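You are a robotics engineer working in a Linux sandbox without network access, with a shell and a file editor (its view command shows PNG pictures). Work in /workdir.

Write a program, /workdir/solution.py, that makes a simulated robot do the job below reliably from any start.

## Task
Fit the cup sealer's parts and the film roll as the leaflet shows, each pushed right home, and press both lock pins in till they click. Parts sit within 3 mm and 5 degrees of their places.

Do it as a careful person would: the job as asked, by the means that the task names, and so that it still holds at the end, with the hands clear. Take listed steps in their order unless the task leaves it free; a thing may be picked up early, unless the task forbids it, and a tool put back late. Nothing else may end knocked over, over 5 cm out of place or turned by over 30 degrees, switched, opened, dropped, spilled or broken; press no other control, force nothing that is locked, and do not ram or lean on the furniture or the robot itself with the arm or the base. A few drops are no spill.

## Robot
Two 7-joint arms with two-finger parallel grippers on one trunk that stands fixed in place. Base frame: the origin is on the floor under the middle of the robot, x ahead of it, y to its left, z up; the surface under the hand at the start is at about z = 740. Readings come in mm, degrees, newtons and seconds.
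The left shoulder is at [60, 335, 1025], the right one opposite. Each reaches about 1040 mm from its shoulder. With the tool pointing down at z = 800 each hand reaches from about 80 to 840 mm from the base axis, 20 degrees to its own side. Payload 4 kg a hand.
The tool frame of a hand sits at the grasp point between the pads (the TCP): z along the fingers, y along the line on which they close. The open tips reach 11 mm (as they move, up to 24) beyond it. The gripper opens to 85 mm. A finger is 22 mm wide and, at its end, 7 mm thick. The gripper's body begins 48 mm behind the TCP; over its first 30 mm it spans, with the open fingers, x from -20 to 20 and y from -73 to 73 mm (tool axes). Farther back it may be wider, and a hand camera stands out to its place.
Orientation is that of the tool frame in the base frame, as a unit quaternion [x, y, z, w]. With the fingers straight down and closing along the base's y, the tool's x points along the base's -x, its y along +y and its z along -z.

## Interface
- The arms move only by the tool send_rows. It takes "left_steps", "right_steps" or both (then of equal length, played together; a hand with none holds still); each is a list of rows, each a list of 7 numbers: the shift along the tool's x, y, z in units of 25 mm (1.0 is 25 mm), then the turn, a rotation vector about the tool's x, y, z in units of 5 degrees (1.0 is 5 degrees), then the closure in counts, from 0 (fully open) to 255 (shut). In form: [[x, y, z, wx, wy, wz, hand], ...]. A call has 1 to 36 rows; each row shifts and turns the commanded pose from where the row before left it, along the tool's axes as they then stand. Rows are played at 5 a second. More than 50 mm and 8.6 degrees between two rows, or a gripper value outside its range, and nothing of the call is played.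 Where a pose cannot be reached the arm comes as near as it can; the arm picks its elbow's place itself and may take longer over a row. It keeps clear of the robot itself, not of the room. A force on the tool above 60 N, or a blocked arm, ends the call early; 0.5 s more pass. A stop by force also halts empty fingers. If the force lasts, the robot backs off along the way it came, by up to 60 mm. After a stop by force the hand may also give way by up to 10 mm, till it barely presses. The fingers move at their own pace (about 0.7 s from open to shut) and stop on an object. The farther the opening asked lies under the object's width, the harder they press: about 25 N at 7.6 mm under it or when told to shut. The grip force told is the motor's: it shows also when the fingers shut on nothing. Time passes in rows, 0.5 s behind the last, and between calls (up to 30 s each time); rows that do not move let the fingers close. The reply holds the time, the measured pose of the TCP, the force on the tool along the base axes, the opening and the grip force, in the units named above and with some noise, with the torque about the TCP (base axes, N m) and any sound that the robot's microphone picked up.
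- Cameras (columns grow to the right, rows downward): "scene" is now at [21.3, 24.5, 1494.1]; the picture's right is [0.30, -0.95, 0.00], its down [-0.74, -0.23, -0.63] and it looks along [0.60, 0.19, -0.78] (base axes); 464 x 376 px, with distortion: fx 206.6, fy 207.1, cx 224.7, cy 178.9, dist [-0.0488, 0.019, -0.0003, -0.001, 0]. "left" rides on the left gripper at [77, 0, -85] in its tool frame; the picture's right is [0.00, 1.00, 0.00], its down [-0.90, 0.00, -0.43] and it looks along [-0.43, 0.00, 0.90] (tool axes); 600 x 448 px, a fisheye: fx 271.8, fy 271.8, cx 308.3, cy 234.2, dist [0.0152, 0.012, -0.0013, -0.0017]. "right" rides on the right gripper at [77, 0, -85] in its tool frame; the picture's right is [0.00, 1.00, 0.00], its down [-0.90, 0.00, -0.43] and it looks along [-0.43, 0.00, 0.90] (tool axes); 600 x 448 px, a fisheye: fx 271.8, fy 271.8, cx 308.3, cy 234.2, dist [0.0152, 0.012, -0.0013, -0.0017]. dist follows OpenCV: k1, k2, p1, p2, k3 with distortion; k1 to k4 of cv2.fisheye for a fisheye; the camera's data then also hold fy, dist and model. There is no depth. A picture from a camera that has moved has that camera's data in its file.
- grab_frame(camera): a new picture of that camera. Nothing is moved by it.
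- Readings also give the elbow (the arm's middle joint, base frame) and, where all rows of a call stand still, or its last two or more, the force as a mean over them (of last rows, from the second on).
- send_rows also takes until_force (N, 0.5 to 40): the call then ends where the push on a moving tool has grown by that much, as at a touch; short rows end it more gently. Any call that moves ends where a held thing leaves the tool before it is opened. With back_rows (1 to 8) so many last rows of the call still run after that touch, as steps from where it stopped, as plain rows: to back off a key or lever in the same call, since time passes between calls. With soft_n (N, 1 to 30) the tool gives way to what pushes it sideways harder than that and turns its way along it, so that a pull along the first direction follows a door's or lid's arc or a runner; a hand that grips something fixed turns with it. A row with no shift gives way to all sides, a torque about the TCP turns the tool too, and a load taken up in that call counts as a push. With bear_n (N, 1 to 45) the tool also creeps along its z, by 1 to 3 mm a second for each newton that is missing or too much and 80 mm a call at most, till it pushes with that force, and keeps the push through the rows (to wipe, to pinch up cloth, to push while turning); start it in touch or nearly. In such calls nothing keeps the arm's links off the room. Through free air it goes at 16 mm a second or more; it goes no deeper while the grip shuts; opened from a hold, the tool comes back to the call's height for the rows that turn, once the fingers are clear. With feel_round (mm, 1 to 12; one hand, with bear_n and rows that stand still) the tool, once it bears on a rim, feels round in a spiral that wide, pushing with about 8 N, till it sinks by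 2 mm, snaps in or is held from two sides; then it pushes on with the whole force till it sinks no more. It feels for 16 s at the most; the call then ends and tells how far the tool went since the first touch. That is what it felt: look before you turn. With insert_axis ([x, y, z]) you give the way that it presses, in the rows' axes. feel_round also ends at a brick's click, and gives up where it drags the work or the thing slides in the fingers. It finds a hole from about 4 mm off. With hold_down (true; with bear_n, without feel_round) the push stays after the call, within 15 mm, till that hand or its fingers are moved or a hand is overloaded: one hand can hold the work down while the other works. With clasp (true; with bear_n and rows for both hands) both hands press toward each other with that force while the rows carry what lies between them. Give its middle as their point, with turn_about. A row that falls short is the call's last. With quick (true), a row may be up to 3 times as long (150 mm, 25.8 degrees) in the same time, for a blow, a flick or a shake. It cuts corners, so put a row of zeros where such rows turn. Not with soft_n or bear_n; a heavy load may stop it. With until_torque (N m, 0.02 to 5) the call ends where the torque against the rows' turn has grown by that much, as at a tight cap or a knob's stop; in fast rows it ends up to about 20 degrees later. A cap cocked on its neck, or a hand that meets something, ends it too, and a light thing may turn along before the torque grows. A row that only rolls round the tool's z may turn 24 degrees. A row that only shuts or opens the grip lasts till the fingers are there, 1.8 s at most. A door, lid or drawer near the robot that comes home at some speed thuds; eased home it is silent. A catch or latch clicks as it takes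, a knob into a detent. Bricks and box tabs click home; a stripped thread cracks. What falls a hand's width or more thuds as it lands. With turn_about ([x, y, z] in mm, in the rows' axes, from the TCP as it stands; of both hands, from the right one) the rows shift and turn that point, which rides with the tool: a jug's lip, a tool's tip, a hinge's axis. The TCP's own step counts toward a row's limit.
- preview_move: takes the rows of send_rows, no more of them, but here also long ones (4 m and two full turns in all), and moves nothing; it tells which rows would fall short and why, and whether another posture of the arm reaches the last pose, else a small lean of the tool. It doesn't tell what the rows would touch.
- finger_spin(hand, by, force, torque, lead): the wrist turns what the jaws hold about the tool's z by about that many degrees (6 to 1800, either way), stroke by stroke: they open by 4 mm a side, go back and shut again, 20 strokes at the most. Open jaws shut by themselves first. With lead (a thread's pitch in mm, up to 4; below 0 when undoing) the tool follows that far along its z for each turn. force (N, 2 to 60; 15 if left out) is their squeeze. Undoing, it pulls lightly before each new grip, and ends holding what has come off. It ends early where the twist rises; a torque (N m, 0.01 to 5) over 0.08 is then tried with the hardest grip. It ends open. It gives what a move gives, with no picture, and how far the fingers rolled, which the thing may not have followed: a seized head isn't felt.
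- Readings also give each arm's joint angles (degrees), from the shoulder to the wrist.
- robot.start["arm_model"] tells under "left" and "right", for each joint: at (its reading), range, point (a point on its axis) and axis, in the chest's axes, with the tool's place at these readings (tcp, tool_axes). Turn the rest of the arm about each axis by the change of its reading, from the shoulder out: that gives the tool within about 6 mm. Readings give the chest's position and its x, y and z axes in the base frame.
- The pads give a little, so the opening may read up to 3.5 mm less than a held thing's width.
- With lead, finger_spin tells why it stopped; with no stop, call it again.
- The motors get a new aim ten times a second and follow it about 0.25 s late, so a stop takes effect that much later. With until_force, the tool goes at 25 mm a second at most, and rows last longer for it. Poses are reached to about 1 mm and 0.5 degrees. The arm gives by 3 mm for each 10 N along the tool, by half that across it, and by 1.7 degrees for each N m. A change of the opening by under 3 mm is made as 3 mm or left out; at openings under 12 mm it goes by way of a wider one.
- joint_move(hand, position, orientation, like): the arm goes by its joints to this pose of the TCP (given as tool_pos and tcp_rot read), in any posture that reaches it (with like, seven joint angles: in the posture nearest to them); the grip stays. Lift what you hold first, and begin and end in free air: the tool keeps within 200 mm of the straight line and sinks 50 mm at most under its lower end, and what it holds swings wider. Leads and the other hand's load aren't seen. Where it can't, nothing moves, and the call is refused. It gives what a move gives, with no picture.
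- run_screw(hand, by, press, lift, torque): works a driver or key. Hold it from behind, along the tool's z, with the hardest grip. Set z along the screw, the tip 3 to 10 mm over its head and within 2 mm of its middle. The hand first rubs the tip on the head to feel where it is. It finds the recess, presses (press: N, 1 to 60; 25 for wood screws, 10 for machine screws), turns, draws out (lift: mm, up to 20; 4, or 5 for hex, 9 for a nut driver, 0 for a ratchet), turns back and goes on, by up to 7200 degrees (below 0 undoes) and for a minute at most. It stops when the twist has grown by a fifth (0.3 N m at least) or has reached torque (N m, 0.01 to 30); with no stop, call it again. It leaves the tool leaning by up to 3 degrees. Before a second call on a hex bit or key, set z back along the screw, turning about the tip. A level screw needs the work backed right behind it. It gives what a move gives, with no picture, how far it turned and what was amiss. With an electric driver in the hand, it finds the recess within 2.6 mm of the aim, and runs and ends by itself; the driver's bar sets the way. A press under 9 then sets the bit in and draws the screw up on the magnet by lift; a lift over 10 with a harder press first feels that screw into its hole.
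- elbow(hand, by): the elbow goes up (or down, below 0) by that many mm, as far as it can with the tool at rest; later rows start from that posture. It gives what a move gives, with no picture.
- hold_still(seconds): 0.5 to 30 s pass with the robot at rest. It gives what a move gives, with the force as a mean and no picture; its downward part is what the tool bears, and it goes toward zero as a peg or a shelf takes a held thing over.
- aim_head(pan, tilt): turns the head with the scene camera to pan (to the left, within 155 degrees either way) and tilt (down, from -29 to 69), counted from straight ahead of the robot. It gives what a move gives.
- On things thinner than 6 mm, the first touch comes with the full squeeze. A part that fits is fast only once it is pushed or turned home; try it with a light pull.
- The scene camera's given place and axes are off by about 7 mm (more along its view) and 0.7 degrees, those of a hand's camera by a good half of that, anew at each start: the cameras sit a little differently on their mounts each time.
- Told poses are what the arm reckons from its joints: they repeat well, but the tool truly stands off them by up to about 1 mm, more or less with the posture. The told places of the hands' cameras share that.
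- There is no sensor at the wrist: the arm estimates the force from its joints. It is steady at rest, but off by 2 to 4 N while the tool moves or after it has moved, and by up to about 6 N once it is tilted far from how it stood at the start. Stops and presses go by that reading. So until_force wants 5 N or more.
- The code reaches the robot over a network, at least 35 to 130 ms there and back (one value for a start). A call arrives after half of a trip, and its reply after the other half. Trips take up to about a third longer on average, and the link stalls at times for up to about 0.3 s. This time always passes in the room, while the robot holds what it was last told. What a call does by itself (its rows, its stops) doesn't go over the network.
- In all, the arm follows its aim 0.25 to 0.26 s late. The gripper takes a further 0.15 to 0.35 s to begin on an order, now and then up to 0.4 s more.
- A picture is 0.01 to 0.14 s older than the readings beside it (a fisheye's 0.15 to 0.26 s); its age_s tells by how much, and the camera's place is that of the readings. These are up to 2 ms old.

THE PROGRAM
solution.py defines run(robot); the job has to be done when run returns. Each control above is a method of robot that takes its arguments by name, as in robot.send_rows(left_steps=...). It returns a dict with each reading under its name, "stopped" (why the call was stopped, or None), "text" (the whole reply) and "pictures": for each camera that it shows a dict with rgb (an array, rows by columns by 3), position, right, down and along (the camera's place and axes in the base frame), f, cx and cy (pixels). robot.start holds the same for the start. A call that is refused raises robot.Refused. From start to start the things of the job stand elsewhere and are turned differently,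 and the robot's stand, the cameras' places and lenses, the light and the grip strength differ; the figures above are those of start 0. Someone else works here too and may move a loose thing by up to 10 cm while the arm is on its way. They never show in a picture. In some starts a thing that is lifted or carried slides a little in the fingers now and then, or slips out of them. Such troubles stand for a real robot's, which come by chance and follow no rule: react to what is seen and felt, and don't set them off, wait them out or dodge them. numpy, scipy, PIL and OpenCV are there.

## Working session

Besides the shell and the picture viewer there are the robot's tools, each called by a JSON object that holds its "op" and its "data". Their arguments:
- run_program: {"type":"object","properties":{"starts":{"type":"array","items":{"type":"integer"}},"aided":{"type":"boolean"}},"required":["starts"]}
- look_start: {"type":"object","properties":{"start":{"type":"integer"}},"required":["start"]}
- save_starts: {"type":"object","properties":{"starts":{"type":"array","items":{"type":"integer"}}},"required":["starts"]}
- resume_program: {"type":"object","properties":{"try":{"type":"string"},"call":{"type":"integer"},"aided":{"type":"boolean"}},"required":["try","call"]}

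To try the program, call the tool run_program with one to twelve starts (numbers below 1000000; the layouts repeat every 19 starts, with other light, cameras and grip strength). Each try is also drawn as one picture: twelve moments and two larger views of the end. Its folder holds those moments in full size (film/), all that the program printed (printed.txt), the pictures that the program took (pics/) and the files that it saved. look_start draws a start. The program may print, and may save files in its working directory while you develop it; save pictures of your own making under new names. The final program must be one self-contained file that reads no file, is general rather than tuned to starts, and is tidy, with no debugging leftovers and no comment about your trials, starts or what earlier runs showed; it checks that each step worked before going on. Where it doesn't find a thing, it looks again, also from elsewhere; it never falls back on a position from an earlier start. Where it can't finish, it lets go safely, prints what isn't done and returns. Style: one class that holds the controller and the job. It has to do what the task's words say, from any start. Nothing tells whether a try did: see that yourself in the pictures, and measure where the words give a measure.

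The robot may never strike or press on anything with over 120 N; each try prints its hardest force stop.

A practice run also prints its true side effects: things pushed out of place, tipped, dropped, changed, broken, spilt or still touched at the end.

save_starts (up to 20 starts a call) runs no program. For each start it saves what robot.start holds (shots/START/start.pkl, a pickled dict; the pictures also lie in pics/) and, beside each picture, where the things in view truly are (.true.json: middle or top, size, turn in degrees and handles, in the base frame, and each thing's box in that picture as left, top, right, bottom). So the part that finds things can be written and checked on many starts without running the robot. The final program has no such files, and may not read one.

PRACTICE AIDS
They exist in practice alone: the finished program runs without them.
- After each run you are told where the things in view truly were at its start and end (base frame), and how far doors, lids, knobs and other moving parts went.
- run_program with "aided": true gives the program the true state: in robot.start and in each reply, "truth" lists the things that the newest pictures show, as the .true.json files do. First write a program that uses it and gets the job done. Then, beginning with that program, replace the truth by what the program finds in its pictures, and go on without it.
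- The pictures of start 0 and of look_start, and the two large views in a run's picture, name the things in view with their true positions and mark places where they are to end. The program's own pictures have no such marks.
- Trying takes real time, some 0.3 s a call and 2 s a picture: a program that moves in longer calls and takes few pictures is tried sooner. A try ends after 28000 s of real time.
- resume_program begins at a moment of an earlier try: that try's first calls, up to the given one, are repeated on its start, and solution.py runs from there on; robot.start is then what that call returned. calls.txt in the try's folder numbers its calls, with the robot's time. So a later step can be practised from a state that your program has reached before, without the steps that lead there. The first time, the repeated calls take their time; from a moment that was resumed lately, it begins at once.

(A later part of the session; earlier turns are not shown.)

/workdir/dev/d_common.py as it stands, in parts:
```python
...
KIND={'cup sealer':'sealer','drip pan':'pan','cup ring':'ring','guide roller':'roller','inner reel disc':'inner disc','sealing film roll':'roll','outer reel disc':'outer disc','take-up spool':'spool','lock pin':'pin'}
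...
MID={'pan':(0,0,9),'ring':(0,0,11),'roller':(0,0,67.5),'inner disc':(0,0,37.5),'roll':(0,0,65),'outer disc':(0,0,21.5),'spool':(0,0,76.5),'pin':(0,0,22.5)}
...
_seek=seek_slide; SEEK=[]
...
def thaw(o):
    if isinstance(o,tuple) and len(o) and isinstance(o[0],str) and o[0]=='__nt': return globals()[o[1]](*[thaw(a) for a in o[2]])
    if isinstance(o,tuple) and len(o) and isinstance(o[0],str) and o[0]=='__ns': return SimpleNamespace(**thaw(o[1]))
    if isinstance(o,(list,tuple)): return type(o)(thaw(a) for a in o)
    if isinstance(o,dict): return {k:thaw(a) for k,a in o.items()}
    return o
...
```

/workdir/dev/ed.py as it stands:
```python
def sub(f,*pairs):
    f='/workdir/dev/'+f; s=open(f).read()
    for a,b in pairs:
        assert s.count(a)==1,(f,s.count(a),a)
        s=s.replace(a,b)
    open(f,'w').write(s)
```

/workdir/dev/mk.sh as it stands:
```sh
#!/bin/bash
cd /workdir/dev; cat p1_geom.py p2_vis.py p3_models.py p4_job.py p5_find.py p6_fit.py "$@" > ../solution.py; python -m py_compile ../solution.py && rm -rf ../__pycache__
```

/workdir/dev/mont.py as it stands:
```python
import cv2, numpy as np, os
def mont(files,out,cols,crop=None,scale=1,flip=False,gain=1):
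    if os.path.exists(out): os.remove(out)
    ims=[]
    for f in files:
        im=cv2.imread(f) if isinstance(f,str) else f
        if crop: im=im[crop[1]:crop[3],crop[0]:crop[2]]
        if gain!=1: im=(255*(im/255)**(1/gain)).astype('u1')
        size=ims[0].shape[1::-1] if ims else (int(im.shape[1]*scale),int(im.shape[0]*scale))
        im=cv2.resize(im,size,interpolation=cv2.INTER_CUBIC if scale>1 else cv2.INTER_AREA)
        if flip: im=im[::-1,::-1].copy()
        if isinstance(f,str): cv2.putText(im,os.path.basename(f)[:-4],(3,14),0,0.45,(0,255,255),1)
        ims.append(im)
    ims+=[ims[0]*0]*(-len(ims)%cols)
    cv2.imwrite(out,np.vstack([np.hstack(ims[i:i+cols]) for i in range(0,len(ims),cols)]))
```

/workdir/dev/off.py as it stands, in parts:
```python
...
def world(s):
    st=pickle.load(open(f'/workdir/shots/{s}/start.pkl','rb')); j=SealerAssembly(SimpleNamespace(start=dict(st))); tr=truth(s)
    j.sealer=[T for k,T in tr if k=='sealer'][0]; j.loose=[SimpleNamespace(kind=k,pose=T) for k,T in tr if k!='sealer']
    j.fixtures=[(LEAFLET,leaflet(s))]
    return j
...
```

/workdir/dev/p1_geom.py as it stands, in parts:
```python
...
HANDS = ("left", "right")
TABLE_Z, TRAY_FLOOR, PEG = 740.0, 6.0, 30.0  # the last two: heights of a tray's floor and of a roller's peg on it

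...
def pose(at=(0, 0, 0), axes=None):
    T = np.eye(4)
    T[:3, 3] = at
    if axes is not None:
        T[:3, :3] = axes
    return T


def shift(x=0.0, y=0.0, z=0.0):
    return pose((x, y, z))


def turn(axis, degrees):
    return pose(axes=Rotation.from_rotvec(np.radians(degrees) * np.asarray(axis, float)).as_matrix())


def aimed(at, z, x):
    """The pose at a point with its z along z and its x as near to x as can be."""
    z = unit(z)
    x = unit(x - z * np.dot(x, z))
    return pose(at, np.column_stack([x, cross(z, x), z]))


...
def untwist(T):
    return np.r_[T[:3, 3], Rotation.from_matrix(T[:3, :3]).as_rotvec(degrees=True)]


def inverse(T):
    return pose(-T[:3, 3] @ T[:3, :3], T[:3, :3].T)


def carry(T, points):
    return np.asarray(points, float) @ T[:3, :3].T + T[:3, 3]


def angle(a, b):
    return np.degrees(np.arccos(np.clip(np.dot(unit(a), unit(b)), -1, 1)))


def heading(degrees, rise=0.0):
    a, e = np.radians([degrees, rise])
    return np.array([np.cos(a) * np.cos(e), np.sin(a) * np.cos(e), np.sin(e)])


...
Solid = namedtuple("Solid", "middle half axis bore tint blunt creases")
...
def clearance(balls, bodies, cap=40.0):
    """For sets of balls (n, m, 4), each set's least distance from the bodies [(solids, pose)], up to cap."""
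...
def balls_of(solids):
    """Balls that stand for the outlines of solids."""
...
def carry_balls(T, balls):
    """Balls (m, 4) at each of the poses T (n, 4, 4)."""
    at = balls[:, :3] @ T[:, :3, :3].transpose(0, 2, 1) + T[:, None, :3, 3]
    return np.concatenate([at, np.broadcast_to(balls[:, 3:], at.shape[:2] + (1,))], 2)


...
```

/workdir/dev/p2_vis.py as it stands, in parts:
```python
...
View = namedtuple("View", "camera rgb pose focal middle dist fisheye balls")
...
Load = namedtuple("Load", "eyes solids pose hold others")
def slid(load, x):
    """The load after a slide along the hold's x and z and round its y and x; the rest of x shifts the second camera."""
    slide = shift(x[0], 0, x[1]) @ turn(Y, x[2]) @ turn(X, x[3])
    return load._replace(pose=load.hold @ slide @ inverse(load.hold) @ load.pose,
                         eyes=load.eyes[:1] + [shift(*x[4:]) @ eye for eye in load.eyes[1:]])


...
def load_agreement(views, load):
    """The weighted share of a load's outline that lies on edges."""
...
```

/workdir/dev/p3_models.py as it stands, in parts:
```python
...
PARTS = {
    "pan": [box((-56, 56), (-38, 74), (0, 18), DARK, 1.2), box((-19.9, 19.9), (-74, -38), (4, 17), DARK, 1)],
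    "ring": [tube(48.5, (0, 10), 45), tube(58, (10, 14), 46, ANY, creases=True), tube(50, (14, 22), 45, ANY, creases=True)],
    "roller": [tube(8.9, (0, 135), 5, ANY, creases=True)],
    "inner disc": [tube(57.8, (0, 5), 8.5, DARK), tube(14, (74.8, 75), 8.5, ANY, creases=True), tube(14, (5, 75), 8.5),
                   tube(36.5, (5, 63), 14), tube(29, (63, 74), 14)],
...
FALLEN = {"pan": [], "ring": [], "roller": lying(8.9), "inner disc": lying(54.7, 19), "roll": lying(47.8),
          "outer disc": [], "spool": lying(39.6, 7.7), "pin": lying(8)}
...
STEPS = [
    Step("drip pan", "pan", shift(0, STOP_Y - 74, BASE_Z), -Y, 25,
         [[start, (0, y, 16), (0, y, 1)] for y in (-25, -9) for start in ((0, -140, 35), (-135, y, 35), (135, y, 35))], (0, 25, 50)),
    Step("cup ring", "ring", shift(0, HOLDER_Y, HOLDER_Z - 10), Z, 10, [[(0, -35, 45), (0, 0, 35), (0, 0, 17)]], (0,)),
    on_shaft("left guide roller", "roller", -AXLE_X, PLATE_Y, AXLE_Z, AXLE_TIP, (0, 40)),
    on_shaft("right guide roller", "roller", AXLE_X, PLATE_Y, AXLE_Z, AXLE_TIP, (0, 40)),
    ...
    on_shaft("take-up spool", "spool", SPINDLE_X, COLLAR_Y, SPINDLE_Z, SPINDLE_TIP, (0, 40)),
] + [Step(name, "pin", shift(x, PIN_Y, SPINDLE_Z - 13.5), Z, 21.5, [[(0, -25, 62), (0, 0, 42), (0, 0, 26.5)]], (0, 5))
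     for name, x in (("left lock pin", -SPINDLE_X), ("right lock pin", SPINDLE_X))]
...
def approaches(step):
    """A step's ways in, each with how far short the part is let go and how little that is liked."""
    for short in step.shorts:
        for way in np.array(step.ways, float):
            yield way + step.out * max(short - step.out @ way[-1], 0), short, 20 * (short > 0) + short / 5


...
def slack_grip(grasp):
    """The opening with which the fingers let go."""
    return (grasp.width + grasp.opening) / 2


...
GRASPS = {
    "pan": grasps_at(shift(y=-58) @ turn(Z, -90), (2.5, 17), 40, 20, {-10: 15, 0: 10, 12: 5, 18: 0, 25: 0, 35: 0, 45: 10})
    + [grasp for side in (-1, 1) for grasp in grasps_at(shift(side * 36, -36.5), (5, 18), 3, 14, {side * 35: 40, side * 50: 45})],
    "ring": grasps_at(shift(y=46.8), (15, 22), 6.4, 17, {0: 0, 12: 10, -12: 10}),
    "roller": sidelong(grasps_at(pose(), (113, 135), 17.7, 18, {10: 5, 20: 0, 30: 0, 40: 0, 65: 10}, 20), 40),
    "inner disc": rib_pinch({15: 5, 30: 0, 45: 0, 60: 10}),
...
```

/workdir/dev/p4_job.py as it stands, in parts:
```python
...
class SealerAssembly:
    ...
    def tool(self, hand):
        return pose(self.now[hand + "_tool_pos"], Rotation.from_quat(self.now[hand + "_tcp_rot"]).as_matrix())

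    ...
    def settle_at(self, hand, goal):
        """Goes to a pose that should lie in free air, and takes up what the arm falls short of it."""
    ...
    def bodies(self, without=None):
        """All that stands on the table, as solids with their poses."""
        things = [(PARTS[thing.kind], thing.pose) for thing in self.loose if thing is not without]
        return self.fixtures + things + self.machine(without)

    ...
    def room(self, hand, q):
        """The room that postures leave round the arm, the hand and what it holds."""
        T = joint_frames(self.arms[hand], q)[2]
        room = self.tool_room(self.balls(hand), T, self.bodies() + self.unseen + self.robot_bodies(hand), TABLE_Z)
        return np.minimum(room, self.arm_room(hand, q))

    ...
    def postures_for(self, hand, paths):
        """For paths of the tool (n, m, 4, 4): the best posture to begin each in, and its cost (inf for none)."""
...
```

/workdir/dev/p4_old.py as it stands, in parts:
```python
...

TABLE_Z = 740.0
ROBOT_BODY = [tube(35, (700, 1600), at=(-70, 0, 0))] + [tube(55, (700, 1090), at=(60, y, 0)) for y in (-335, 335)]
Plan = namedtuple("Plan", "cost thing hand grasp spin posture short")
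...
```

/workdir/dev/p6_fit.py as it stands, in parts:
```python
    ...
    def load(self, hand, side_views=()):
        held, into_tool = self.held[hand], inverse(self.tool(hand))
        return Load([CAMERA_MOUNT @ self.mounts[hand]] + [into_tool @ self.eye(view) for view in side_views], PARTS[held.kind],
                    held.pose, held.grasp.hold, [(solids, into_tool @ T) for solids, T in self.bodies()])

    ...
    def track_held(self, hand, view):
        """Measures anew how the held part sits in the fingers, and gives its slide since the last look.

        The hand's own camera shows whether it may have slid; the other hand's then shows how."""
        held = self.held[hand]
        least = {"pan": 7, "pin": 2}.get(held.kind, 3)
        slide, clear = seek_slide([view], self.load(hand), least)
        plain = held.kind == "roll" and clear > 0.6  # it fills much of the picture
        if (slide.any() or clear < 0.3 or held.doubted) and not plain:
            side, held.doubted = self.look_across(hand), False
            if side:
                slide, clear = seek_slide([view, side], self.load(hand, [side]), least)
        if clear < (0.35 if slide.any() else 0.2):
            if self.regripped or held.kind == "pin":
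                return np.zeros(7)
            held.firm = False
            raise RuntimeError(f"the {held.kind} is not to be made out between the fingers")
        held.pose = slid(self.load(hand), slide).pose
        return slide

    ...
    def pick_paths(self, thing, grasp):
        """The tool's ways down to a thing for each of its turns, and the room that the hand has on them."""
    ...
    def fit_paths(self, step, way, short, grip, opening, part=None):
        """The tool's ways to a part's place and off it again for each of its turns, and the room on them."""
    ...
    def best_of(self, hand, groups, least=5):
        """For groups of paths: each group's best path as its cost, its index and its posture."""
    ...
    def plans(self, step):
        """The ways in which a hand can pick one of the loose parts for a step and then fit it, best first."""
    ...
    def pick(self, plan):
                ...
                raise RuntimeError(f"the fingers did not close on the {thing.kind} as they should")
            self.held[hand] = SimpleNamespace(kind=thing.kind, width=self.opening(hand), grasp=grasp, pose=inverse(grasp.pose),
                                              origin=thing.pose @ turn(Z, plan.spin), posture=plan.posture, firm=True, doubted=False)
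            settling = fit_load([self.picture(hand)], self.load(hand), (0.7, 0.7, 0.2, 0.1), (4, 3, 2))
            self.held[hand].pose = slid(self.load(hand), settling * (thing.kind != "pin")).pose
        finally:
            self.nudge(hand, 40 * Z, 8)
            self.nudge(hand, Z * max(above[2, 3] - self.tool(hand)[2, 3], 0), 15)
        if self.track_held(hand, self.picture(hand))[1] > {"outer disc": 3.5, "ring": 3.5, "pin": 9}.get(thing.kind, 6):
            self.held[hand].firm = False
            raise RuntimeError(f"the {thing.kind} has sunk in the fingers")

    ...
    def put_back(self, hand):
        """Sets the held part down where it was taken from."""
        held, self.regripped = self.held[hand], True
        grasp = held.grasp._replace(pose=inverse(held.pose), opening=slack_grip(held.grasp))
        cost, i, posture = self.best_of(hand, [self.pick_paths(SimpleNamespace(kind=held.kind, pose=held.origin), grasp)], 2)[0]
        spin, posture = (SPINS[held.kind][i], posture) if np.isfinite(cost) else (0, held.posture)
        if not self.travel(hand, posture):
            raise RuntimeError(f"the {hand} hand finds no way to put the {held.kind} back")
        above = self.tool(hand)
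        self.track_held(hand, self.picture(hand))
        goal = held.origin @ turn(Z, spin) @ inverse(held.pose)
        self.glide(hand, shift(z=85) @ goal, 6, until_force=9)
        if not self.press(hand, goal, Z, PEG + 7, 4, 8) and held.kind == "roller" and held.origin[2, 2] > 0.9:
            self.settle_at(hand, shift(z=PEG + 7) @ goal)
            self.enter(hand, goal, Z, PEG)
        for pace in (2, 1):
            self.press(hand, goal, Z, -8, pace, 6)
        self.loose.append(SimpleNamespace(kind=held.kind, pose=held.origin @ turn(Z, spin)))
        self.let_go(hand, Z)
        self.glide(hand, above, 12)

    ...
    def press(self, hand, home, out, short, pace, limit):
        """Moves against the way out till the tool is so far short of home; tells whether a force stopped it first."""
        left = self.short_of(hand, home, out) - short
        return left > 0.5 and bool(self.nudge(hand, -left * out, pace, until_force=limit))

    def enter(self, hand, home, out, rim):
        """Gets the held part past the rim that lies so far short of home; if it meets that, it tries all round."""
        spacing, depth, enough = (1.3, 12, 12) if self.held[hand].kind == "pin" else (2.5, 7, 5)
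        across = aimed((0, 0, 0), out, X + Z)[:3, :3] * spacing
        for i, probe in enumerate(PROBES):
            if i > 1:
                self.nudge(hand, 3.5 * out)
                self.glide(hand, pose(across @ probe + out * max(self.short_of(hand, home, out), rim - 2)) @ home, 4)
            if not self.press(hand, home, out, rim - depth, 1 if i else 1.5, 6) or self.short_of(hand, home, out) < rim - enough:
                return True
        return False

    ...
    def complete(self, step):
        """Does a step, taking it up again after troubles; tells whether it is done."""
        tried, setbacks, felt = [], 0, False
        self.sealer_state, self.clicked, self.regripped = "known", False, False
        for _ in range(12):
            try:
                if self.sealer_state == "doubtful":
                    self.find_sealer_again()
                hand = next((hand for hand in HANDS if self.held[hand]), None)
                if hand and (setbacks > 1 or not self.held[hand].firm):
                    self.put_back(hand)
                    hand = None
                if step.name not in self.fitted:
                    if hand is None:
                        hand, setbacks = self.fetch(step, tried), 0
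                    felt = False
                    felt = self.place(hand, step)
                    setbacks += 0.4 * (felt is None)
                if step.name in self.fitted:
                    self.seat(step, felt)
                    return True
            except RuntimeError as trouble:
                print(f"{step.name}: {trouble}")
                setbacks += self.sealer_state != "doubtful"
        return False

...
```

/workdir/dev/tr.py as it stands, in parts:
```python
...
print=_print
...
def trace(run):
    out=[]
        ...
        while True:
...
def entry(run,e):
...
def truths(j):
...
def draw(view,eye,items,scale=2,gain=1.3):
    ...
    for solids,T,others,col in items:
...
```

View /tmp/a.png

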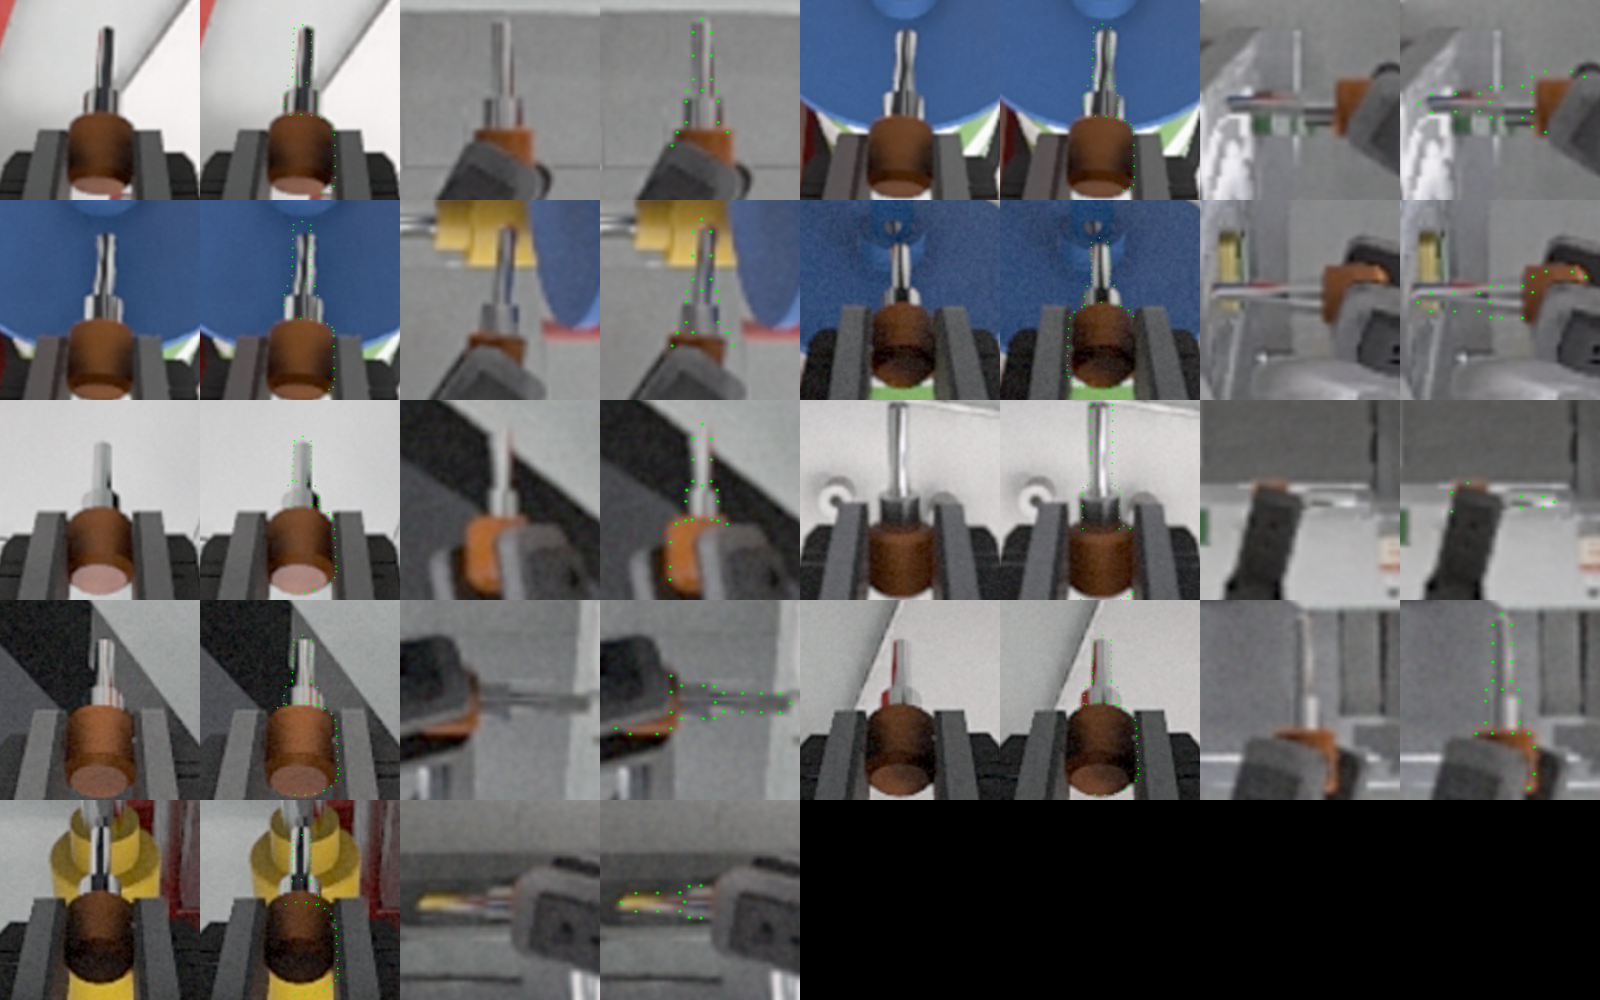

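```bash
cd /workdir/dev; cat > /tmp/e2.py <<'E'
from ed import sub
sub('p6_fit.py',
('''        held = self.held[hand]
        least = {"pan": 7''','''        held = self.held[hand]
        if held.kind == "pin" and not held.doubted:  # it is too small and shiny to be seen well, and finds its hole by touch
            return np.zeros(7)
        least = {"pan": 7'''),
('''{"outer disc": 3.5, "ring": 3.5, "pin": 9}.get(thing.kind, 6)''','''(3.5 if thing.kind in ("outer disc", "ring") else 6)'''),
('''(1.3, 12, 12) if''','''(1.3, 12, 7) if'''),
('''        if not self.press(hand, goal, Z, PEG + 7, 4, 8) and held.kind == "roller" and held.origin[2, 2] > 0.9:
            self.settle_at(hand, shift(z=PEG + 7) @ goal)
            self.enter(hand, goal, Z, PEG)
''','''        rim = {"roller": PEG, "pin": SOCKET}.get(held.kind, 0) * (held.origin[2, 2] > 0.9)
        if not self.press(hand, goal, Z, PEG + 7, 4, 8) and rim:
            self.settle_at(hand, shift(z=PEG + 7) @ goal)
            self.enter(hand, goal, Z, rim)
'''),
('''setbacks > 1 or''','''setbacks > 1.5 or'''),
)
sub('p1_geom.py',('''TABLE_Z, TRAY_FLOOR, PEG = 740.0, 6.0, 30.0  # the last two: heights of a tray's floor and of a roller's peg on it''',
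'''TABLE_Z = 740.0
TRAY_FLOOR, PEG, SOCKET = 6.0, 30.0, 20.0  # heights: a tray's floor, a roller's peg on it, a pin's socket'''))
sub('p3_models.py',('(0, 0, 42), (0, 0, 26.5)','(0, 0, 44), (0, 0, 30)'))
E
PYTHONPATH=. python /tmp/e2.py
cat > across_data.py <<'E'
exec(open('/workdir/dev/tr.py').read())
out=[]
for run in sorted(os.listdir('/workdir/runs')):
    if not run.startswith(('018',)): continue
    first=None
    for e in trace(run):
        if e[0] not in('across','track_held'): continue
        held=[h for h in thaw(e[1]['held']).values() if h][0]
        if first is None or first.kind!=held.kind or not np.allclose(first.origin,held.origin): first=held
        if e[0]!='across' or held.kind=='pin': continue
        _,j,(h,own,side)=entry(run,e)
        if not side: continue
        L=j.load(h,[side])._replace(pose=first.pose); T=j.tool(h)@first.pose
        tt=[t for t in truths(j) if KIND.get(t['name'])==held.kind]; c=carry(T,MID[held.kind])
        if not tt: continue
        t=min(tt,key=lambda t:np.linalg.norm(t['centre']-c)); err=(t['centre']-c)@j.tool(h)[:3,:3]; de=t['tilt']-angle(T[:3,2],Z)
        print(run,held.kind,err,round(de,1))
        out.append(dict(run=run,kind=held.kind,views=[tuple(own),tuple(side)],load=[L.eyes,L.pose,L.hold,[([tuple(s) for s in a],b) for a,b in L.others]],err=err,de=de))
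pickle.dump(out,open('/tmp/across.pkl','wb'))
E
OMP_NUM_THREADS=1 python across_data.py | awk '{printf "%s; ", $0} END{print ""}' | sed -e 's/018_start//g' -e 's/  */ /g'
```

```text
100 pan [ 0.1 -0.1 0.8] -0.2; 100 roller [-2.7 0.6 1.8] -2.8; 102 pan [-2.1 0.9 4.6] 4.7; 102 ring [4.3 0.8 3.3] 5.4; 59 roller [-0.1 -0. 1.4] 0.0; 59 roller [ 0.2 -0.4 0.6] 0.2; 59 roller [-0.5 -0.2 1. ] -0.7; 59 inner disc [-0. -0.2 1.1] 0.5; 59 inner disc [14. -0.1 7.8] 21.2; 62 ring [-0.7 -0.1 1.3] -3.5; 62 roller [ 0.1 -0.3 1. ] -0.2; 62 roller [-0.5 -0.8 1.2] -0.3; 62 inner disc [-0.7 -0.4 1.2] 0.1; 62 outer disc [-0.4 -0. 0.7] -0.2; 62 spool [-0.8 -0.2 0.8] 0.0; 67 pan [-0.2 -0.1 0.7] 0.1; 67 ring [-0.6 -0. 0.5] -0.2; 67 roller [-0.2 0.7 0.7] 0.6; 67 roller [-14.3 0.6 3.2] -8.7; 67 inner disc [-0.2 -0.1 0.6] 0.5; 67 spool [-0.3 0. 0.3] 0.3; 71 ring [-0.6 -0.4 0.7] 0.4; 71 roller [-1.5 0.5 1.2] 0.5; 71 roller [-0. 0.3 0.3] -0.4; 71 inner disc [-0.2 -0.2 0.2] -0.0; 71 outer disc [-0.3 -0.6 0.7] -0.2; 71 spool [ 0.9 -0.4 0.1] 0.2; 72 ring [-0.5 -0.3 -0.7] 0.0; 72 roller [-0.8 0.8 0.8] 0.6; 72 roller [-0.6 -0.2 -0. ] -0.1; 72 inner disc [-0.6 0.3 0.2] 0.3; 72 outer disc [-0.1 -0.4 0.1] 0.2; 72 spool [ 0.3 -0.8 0.3] -0.2; 77 ring [ 0.3 -0.5 1.1] -0.6; 77 roller [-0.6 -0.1 -0.2] 0.2; 77 roller [-0.4 0.3 0.5] 0.2; 77 inner disc [-0.4 -0. 0.1] 0.1; 77 spool [ 0.3 -0.4 0.8] -0.2; 
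```

```bash
cd /workdir/dev; cat > av.py <<'E'
exec(open('/workdir/dev/tr.py').read())
from multiprocessing import Pool
D=[d for d in pickle.load(open('/tmp/across.pkl','rb')) if np.linalg.norm(d['err'])<2.2 and abs(d['de'])<1.5]
def base(d):
    e,p,h,o=d['load']; return [View(*v) for v in d['views']],Load(e,PARTS[d['kind']],p,h,[([Solid(*s) for s in a],b) for a,b in o])
def one(a):
    i,k=a; d=D[i]; views,L=base(d); r=np.random.default_rng(i*100+k); kind=d['kind']
    x=np.array([r.uniform(-1.5,1.5),r.uniform(0,6),r.choice((-1,1))*r.uniform(0,8),0])*((0,.5,.7,0) if kind=='pan' else (.5,.5,1,0) if kind=='ring' else 1)*(k>0)
    B=L._replace(pose=L.hold@inverse(shift(x[0],0,x[1])@turn(Y,x[2]))@inverse(L.hold)@L.pose)
    least={'pan':7}.get(kind,3); res=[]
    for name,f in VARIANTS.items():
        s,c=f(views,B,least); E=inverse(L.pose)@slid(B,s).pose
        lead=(0,74,0) if kind=='pan' else (0,0,0); m=carry(E,lead)-lead
        res.append((np.hypot(m[0],m[1]) if kind!='pan' else abs(m[2]),abs(m[2]),angle(E[:3,2],Z),c,s.any()))
    return kind,d['run'][9:],k,x,res
def own(v,B,least): return _seek(v[:1],B._replace(eyes=B.eyes[:1]),least)
VARIANTS={'own':own,'both':lambda v,B,l:_seek(v,B,l)}
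if len(sys.argv)>1: exec(open(sys.argv[1]).read())
if __name__=='__main__':
    t=time.time()
    with Pool(2) as p: R=p.map(one,[(i,k) for i in range(len(D)) for k in range(5)])
    pickle.dump(R,open('/tmp/av.pkl','wb'))
    for kind in PARTS:
        r=np.array([a[4] for a in R if a[0]==kind],float)
        if len(r): print(f'{kind:10s}',len(r),*[f'| {n} lat {np.median(r[:,j,0]):.1f} {np.percentile(r[:,j,0],90):.1f} {r[:,j,0].max():.1f} ax {np.percentile(r[:,j,1],90):.1f} tilt {np.percentile(r[:,j,2],90):.1f} {r[:,j,2].max():.1f} c {np.percentile(r[:,j,3],10):.2f} {np.median(r[:,j,3]):.2f}' for j,n in enumerate(VARIANTS)])
    print(time.time()-t)
E
export OMP_NUM_THREADS=1 OPENBLAS_NUM_THREADS=1; python av.py
```

```text
pan        10 | own lat 4.2 5.4 11.0 ax 5.4 tilt 2.4 4.8 c 0.70 0.74 | both lat 1.7 4.4 4.7 ax 4.4 tilt 5.2 5.4 c 0.48 0.50
ring       20 | own lat 0.1 0.3 0.8 ax 0.6 tilt 0.6 2.4 c 0.61 0.63 | both lat 0.1 0.2 0.7 ax 1.0 tilt 0.6 2.4 c 0.57 0.69
roller     60 | own lat 0.5 2.3 38.7 ax 1.9 tilt 1.3 18.8 c 0.67 0.76 | both lat 0.7 1.4 3.5 ax 1.4 tilt 1.3 2.2 c 0.62 0.74
inner disc 30 | own lat 0.4 0.9 1.6 ax 0.6 tilt 0.5 1.9 c 0.84 0.92 | both lat 0.7 1.7 4.4 ax 1.5 tilt 1.4 3.7 c 0.56 0.71
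outer disc 15 | own lat 0.3 0.6 0.6 ax 0.4 tilt 0.4 1.8 c 0.83 0.89 | both lat 0.3 0.6 0.6 ax 0.4 tilt 0.5 1.8 c 0.71 0.82
spool      25 | own lat 0.2 1.0 1.3 ax 0.9 tilt 0.7 1.1 c 0.62 0.78 | both lat 0.5 1.3 1.7 ax 0.9 tilt 0.5 1.4 c 0.71 0.76
106.48601603507996
```

```bash
cd /workdir/dev; cat > /tmp/pv.py <<'E'
import sys; sys.argv=sys.argv[:1]
exec(open('/workdir/dev/av.py').read().split("if __name__")[0])
ims=[]
for d in D:
    if d['kind']!='pan': continue
    views,L=base(d)
    for v,eye in zip(views,L.eyes):
        ims.append(draw(v,eye,[(L.solids,L.pose,L.others,(0,255,0))],1.3,1.5))
    print([round(load_agreement([v],L._replace(eyes=[e])),2) for v,e in zip(views,L.eyes)])
mont(ims,'/tmp/a.png',2)
for a in pickle.load(open('/tmp/av.pkl','rb')):
    if a[0]=='pan': print(a[1],a[3],np.array(a[4],float).round(2).tolist())
E
OMP_NUM_THREADS=1 python /tmp/pv.py
```

```text
[np.float64(0.43), np.float64(0.32)]
[np.float64(0.85), np.float64(0.3)]
100 [ 0.  0. -0.  0.] [[4.01, 4.01, 1.47, 0.7, 1.0], [0.01, 0.01, 4.89, 0.5, 1.0]]
100 [ 0.   2.9 -5.3  0. ] [[4.41, 4.41, 0.65, 0.7, 1.0], [0.2, 0.2, 5.15, 0.5, 1.0]]
100 [-0.   0.9 -0.5  0. ] [[2.08, 2.08, 0.51, 0.73, 0.0], [2.68, 2.68, 4.22, 0.49, 1.0]]
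100 [-0.   0.7 -3.3  0. ] [[2.98, 2.98, 1.91, 0.74, 1.0], [1.28, 1.28, 0.79, 0.7, 1.0]]
100 [0.  1.5 0.5 0. ] [[4.36, 4.36, 0.74, 0.7, 1.0], [0.32, 0.32, 5.36, 0.5, 1.0]]
67 [0. 0. 0. 0.] [[0.0, 0.0, 0.0, 0.84, 0.0], [0.0, 0.0, 0.0, 0.57, 0.0]]
67 [0.  0.  4.8 0. ] [[11.0, 11.0, 4.8, 0.8, 0.0], [4.33, 4.33, 2.44, 0.52, 1.0]]
67 [-0.   1.1  2.2  0. ] [[3.96, 3.96, 2.18, 0.72, 0.0], [3.96, 3.96, 2.18, 0.49, 0.0]]
67 [-0.   0.8 -3.7  0. ] [[4.73, 4.73, 0.38, 0.79, 1.0], [4.74, 4.74, 0.42, 0.5, 1.0]]
67 [-0.   0.4 -2.1  0. ] [[4.77, 4.77, 0.26, 0.79, 1.0], [2.09, 2.09, 1.73, 0.43, 1.0]]
```

View /tmp/a.png

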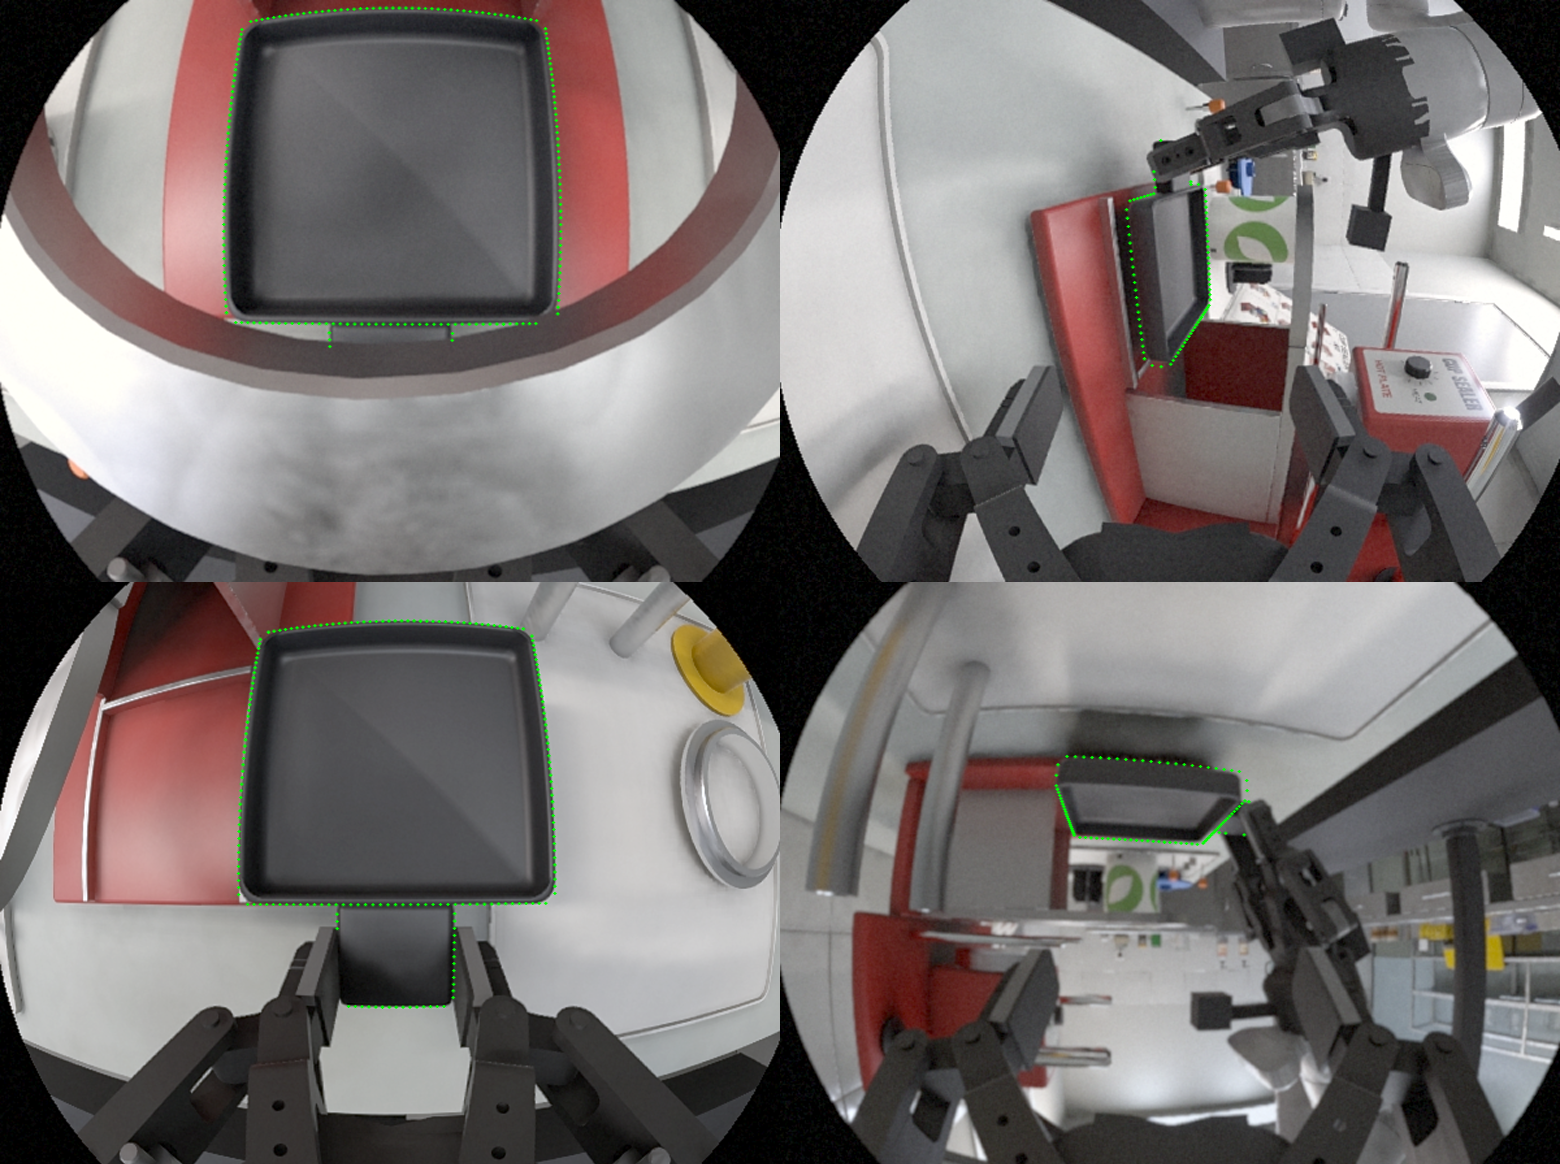

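```bash
cd /workdir/dev; cat > /tmp/e3.py <<'E'
from ed import sub
sub('p6_fit.py',
('''        plain = held.kind == "roll" and clear > 0.6  # it fills much of the picture
        if (slide.any() or clear < 0.3 or held.doubted) and not plain:
''','''        if held.doubted or clear < 0.3 or (slide.any() and (clear < 0.6 or held.kind == "roller")):
'''),
('''        The hand's own camera shows whether it may have slid; the other hand's then shows how."""''',
'''        Where the hand's own camera leaves a doubt, the other hand looks at it too."""'''))
E
PYTHONPATH=. python /tmp/e3.py; cd ../runs; for d in 011_start12 012_start20 012_start21 012_start25 016_start39 016_start45 017_start70; do echo == $d; grep -m1 -B3 -A2 "slipped" $d/log.txt | cut -c1-230; done
```

```text
== 011_start12
[61 177s]   track pan [-0.2  0.  -0.1] at [ 357.7 -186.6  746.5] 0.74 0.86 0.86 [127 171] err [ 0.3 -0.4 -0.5] -0
[67 183s]   track pan [-0.  -0.1 -0.1] at [ 357.7 -186.7  746.4] 0.73 0.86 0.86 [171 206] err [ 0.3 -0.3 -0.4] -0
[72 189s]   grip left 40.0 40.7
drip pan: the pan slipped out of the left hand
[76 193s]     join l 0.0mm {} F [ 1.4 -1.4 -0.4] at [ 256.  -172.8   74.3] o 0.0 STOP ft hand): the held thing left the tool; the comman 
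[88 220s] found pan [ 360 -188  745] 0.93 missing [] 8s leaflet [array([637.73, 447.95,  -3.61])]
== 012_start20
[215 418s]   track roller [-0.2  0.2  0. ] at [ 515.9 -219.5  746.2] 0.82 0.75 0.85 [ 98 113] err [ 0.2 -0.6 -0.7] -0
[220 423s]   grip right 18.0 24.9
[223 425s]     send r 40.0mm {} F [-0.7 -0.3 -0.2] at [213.7  48.4 185.9] o 0.0 STOP row 5 (right hand): the held thing left the tool;  
left guide roller: the roller slipped out of the right hand
[234 447s] found roller [ 517 -219  744] 0.75 missing [] 5s leaflet [array([598.57, 382.12,  -0.44])]
[234 447s] PLAN left guide roller right cost 80 tilt 20 w 17.7 cam dn n=10 5.3s
== 012_start21
[168 301s]   grip right 17.6 34.2
[174 307s]   held  true-est [-0.   0.1 -0.1] -0
[176 311s]     join r 0.0mm {} F [-0.4 -0.1  0.5] at [187.1 -66.  250.9] o 0.0 STOP ght hand): the held thing left the tool; the comma {'heard': 'thud'}
left guide roller: the roller slipped out of the right hand
[187 333s] found roller [ 514 -163  752] LYING 0.69 missing [] 31s leaflet [array([720.81, 477.16,   0.12])]
[187 333s] PLAN left guide roller right cost 76 tilt 40 w 17.7 cam dn n=5 1.3s
== 012_start25
film roll: the sealer may have been shifted
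[481 796s]   SEALER AGAIN [682.4  110.52 -89.55] 0.45 0.45 0.45 0.18
[483 821s]     join l 0.0mm {} F [-3.  -1.   1.9] at [-112.4  -30.6  771.8] o 0.0 STOP ft hand): the held thing left the tool; the comman {'heard': 'thud, thud'}
film roll: the roll slipped out of the left hand
[484 824s]     join l 0.0mm {} F [-1.2 -0.2  0.7] at [-107.2 -134.8  551.6] o 0.0  {'heard': 'thud'}
[492 840s] found roll [ 630 -221  792] LYING 0.71 missing [] 3s leaflet [array([746.69, 497.04,   1.21])]
== 016_start39
[1092 1679s]     send r 13.9mm {'until_f': 9} F [1.  1.3 0.9] at [-249.3 -213.6   31.4] o 29.3 STOP row 3 (right hand): the force on the tool changed  
[1096 1684s]   grip right 15.6 32.7
[1100 1689s]     send r 72.9mm {} F [ 2.4  1.3 -0.3] at [-247.1 -211.6  129.2] o 0.0 STOP row 5 (right hand): the held thing left the tool;  {'heard': 'thud'}
right lock pin: the pin slipped out of the right hand
[1100 1689s] FAILED right lock pin
Not done: right lock pin
== 016_start45
[247 417s]   track roller [-0.2 -0.   0.1] at [ 515.6 -170.5  746.4] 0.83 0.71 0.85 [ 89 111 126] err [ 0.3  0.4 -0.9] -0
[252 423s]   grip left 18.0 42.6
[255 426s]     send l 40.0mm {} F [-1.1 -0.9 -0.1] at [218.   41.4 180.7] o 0.0 STOP row 6 (left hand): the held thing left the tool; t 
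right guide roller: the roller slipped out of the left hand
[266 444s] found roller [ 516 -169  744] 0.76 missing [] 3s leaflet [array([620.66, 449.7 ,  -0.47])]
[266 444s] PLAN right guide roller left cost 73 tilt 30 w 17.7 cam dn n=4 1.3s
== 017_start70
[167 301s]   track roller [-0.1 -0.1 -0. ] at [ 516.6 -235.7  746.1] 0.77 0.62 0.79 [ 93 109 104] err [-0.3  0.6 -0.6] -0
[172 306s]   grip right 17.6 38.3
[175 308s]     send r 40.0mm {} F [-1.6 -1.  -0.7] at [297.9  31.3 185.1] o 0.0 STOP row 5 (right hand): the held thing left the tool;  
left guide roller: the roller slipped out of the right hand
[190 331s] found roller [ 516 -235  744] 0.76 missing [] 3s leaflet [array([604.83, 448.38,  -0.57])]
[190 331s] PLAN left guide roller right cost 73 tilt 40 w 17.7 cam dn n=10 1.4s
```

```bash
cd /workdir/dev; cat > mv.py <<'E'
import sys; args=sys.argv[1:]; sys.argv=sys.argv[:1]
from off import *
from multiprocessing import Pool
def trays(s):
    seen={}
    for c in ['scene','left','right']:
        for t in json.load(open(f'/workdir/shots/{s}/pics/000_{c}.true.json'))['things']:
            if 'tray' in t['name']: seen[t['name']]=t
    return list(seen.values())
def setup(s,n):
    j=world(s)
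    for h,sd in zip(HANDS,(1,-1)):
        q,c=j.postures_for(h,np.array([aimed((330,sd*560,1215),-Z,heading(a)) for a in range(0,360,45)])[:,None]); j.parked[h]=j.now[h+'_joint angles']=q[c.argmin()]
    if s in (0,17) and n>0: j.sealer=j.sealer@shift(y=150)@turn(Z,-13*np.sign(j.sealer[0,0]))@shift(y=-150)
    for step in STEPS[:n]:
        th=[t for t in j.loose if t.kind==step.kind][:1]; j.loose=[t for t in j.loose if not th or t is not th[0]]; j.fitted[step.name]=SimpleNamespace(kind=step.kind,pose=step.home)
    return j
def case(s,n,k,mode):
    j=setup(s,n); step=STEPS[n]; r=np.random.default_rng(s*1000+n*50+k); th=[t for t in j.loose if t.kind==step.kind]
    if not th: return None
    th=th[0]; T0=th.pose
    for _ in range(300):
        d=heading(r.uniform(0,360))*r.uniform(20,100)
        if mode=='move': T=pose(d)@T0@turn(Z,r.uniform(-25,25))
        else: T=pose(T0[:3,3]*(1,1,0)+d*.6+746*Z)@FALLEN[step.kind][r.integers(24)]
        th.pose=T; B=carry_balls(T[None],balls_of(PARTS[step.kind]))
        inside=any((np.abs(B[0,:,:2]-t['centre'][:2])<np.array(t['size'][1::-1] if abs(abs(t['yaw'])-90)<30 else t['size'][:2])/2-8).all() for t in trays(s))
        if inside and clearance(B,j.bodies(th))[0]>8: return j,step,th
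def one(a):
    c=case(*a)
    if not c: return a,None
    j,step,th=c; o=j.plans(step)
    return a,(round(o[0].cost) if o else 999)
if __name__=='__main__':
    mode=args[0]
    for n in map(int,args[2:]):
        t=time.time()
        with Pool(2) as p: R=p.map(one,[(s,n,k,mode) for s in range(19) for k in range(int(args[1]))])
        c=[r for a,r in R if r]; print(STEPS[n].name,len(c),'median',np.median(c),'none',[(a[0],a[2]) for a,r in R if r==999],f'{time.time()-t:.0f}s',flush=True)
E
export OMP_NUM_THREADS=1 OPENBLAS_NUM_THREADS=1; python -c "
import sys; sys.argv=['a']
from mv import *
print([(t['centre'],t['size'],t['yaw']) for t in trays(14)])"; timeout 570 python mv.py move 2 0 1 4 5 6 7
```

```text
[([416.0, 425.0, 751.0], [250.0, 310.0, 22.0], -90.0)]
drip pan 4 median 536.5 none [(8, 0), (8, 1)] 14s
cup ring 16 median 58.5 none [] 31s
inner reel disc 10 median 56.5 none [] 20s
film roll 10 median 146.0 none [] 34s
outer reel disc 10 median 69.0 none [] 24s
take-up spool 8 median 39.5 none [] 19s
```

```bash
cd /workdir/dev; python - <<'E'
from ed import sub
sub('mv.py',("""inside=any((np.abs(B[0,:,:2]-t['centre'][:2])<np.array(t['size'][1::-1] if abs(abs(t['yaw'])-90)<30 else t['size'][:2])/2-8).all() for t in trays(s))""","inside=B[0,:,0].min()>min(t.pose[0,3] for t in world(s).loose if t.kind=='pan')-85"))
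E
export OMP_NUM_THREADS=1 OPENBLAS_NUM_THREADS=1; timeout 575 python mv.py move 2 0 1 4 5 6 7
```

```text
drip pan 38 median 85.0 none [(8, 0), (8, 1)] 53s
cup ring 38 median 56.5 none [] 47s
inner reel disc 38 median 54.5 none [] 26s
film roll 38 median 123.5 none [] 77s
outer reel disc 38 median 69.0 none [] 49s
take-up spool 38 median 41.0 none [] 45s
```

```bash
cd /workdir/dev; cat > /tmp/d8.py <<'E'
import sys; sys.argv=['a']; sys.path.insert(0,'/workdir/dev')
from mv import *
for k in (None,0,1):
    if k is None: j=setup(8,0); step=STEPS[0]; th=[t for t in j.loose if t.kind=='pan'][0]
    else: j,step,th=case(8,0,k,'move')
    print(th.pose[:3,3],untwist(th.pose)[5],j.sealer[:3,3])
    G=GRASPS['pan']; P=[j.pick_paths(th,g) for g in G]
    pk={h:[c[0] for c in j.best_of(h,P)] for h in HANDS}
    ft={h:np.min([[c[0]+extra for c in j.best_of(h,[j.fit_paths(step,way,short,g.pose,slack_grip(g),th) for g in G])] for way,short,extra in approaches(step)],0) for h in HANDS} if k is None else ft
    for i,g in enumerate(G):
        if k is None or min(ft[h][i] for h in HANDS)<1e9: print('  ',i,f'tilt {angle(g.pose[:3,2],-Z):.0f} w{g.width}',"up" if g.pose[2,0]>0.01 else "dn",'room %.0f'%P[i].room[0],'pick',*['%.0f'%pk[h][i] for h in HANDS],'fit',*['%.0f'%ft[h][i] for h in HANDS])
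E
OMP_NUM_THREADS=1 python /tmp/d8.py
```

```text
[ 354. -245.  746.] 92.99999999999999 [474.  -4. 740.]
   0 tilt 10 w40 up room 18 pick 36 30 fit inf inf
   1 tilt 10 w40 dn room 18 pick 25 24 fit inf inf
   2 tilt 0 w40 dn room 0 pick inf inf fit inf inf
   3 tilt 0 w40 dn room 18 pick 25 22 fit inf inf
   4 tilt 12 w40 dn room -11 pick inf inf fit inf inf
   5 tilt 12 w40 up room 17 pick 34 27 fit inf inf
   6 tilt 18 w40 dn room -10 pick inf inf fit 81 110
   7 tilt 18 w40 up room 6 pick inf 73 fit 56 56
   8 tilt 25 w40 dn room -11 pick inf inf fit inf inf
   9 tilt 25 w40 up room -6 pick inf inf fit 48 48
   10 tilt 35 w40 dn room -24 pick inf inf fit 49 48
   11 tilt 35 w40 up room -24 pick inf inf fit 57 57
   12 tilt 45 w40 dn room -33 pick inf inf fit inf inf
   13 tilt 45 w40 up room -33 pick inf inf fit inf inf
   14 tilt 35 w3 up room 18 pick inf 18 fit inf inf
   15 tilt 35 w3 dn room 18 pick inf 25 fit inf inf
   16 tilt 50 w3 up room 13 pick inf 35 fit inf inf
   17 tilt 50 w3 dn room -9 pick inf inf fit inf inf
   18 tilt 35 w3 dn room -24 pick inf inf fit 87 102
   19 tilt 35 w3 up room -9 pick inf inf fit 115 94
   20 tilt 50 w3 dn room -32 pick inf inf fit 78 59
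   21 tilt 50 w3 up room -32 pick inf inf fit inf 59
[ 355.5 -193.6  746. ] 96.22623651985828 [474.  -4. 740.]
   6 tilt 18 w40 dn room -6 pick inf inf fit 81 110
   7 tilt 18 w40 up room 9 pick inf inf fit 56 56
   9 tilt 25 w40 up room 4 pick inf inf fit 48 48
   10 tilt 35 w40 dn room -7 pick inf inf fit 49 48
   11 tilt 35 w40 up room -4 pick inf inf fit 57 57
   18 tilt 35 w3 dn room -30 pick inf inf fit 87 102
   19 tilt 35 w3 up room -30 pick inf inf fit 115 94
   20 tilt 50 w3 dn room -46 pick inf inf fit 78 59
   21 tilt 50 w3 up room -46 pick inf inf fit inf 59
[ 412.7 -257.8  746. ] 81.95262206362219 [474.  -4. 740.]
   6 tilt 18 w40 dn room -31 pick inf inf fit 81 110
   7 tilt 18 w40 up room -31 pick inf inf fit 56 56
   9 tilt 25 w40 up room -34 pick inf inf fit 48 48
   10 tilt 35 w40 dn room -20 pick inf inf fit 49 48
   11 tilt 35 w40 up room -20 pick inf inf fit 57 57
   18 tilt 35 w3 dn room -42 pick inf inf fit 87 102
   19 tilt 35 w3 up room -42 pick inf inf fit 115 94
   20 tilt 50 w3 dn room -35 pick inf inf fit 78 59
   21 tilt 50 w3 up room -35 pick inf inf fit inf 59
```

```bash
cd /workdir/dev; export OMP_NUM_THREADS=1 OPENBLAS_NUM_THREADS=1; timeout 575 python mv.py lie 2 2 3 5 7 8 4 | cut -c1-400
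```

```text
left guide roller 38 median 77.0 none [] 41s
right guide roller 38 median 999.0 none [(0, 0), (0, 1), (1, 0), (1, 1), (2, 0), (2, 1), (3, 0), (3, 1), (4, 0), (4, 1), (5, 0), (5, 1), (6, 0), (6, 1), (7, 0), (7, 1), (8, 0), (8, 1), (9, 0), (9, 1), (10, 0), (10, 1), (11, 0), (11, 1), (12, 0), (12, 1), (13, 0), (13, 1), (14, 0), (14, 1), (15, 0), (15, 1), (16, 0), (16, 1), (17, 0), (17, 1), (18, 0), (18, 1)] 12s
film roll 38 median 999.0 none [(0, 0), (0, 1), (1, 0), (2, 0), (3, 0), (4, 1), (6, 0), (6, 1), (7, 0), (7, 1), (8, 0), (9, 1), (10, 0), (10, 1), (11, 0), (11, 1), (12, 1), (13, 0), (13, 1), (14, 1), (15, 0), (16, 1), (17, 0), (17, 1), (18, 1)] 24s
take-up spool 38 median 64.0 none [(0, 0), (0, 1), (1, 1), (2, 0), (8, 0), (11, 0), (14, 0), (15, 1), (16, 0), (17, 0), (18, 0)] 19s
left lock pin 38 median 55.0 none [] 56s
inner reel disc 38 median 999.0 none [(0, 0), (0, 1), (1, 0), (1, 1), (2, 0), (2, 1), (3, 1), (5, 0), (6, 0), (6, 1), (7, 0), (8, 1), (9, 0), (9, 1), (10, 0), (11, 1), (12, 0), (13, 1), (14, 0), (14, 1), (15, 0), (15, 1), (18, 1)] 11s
```

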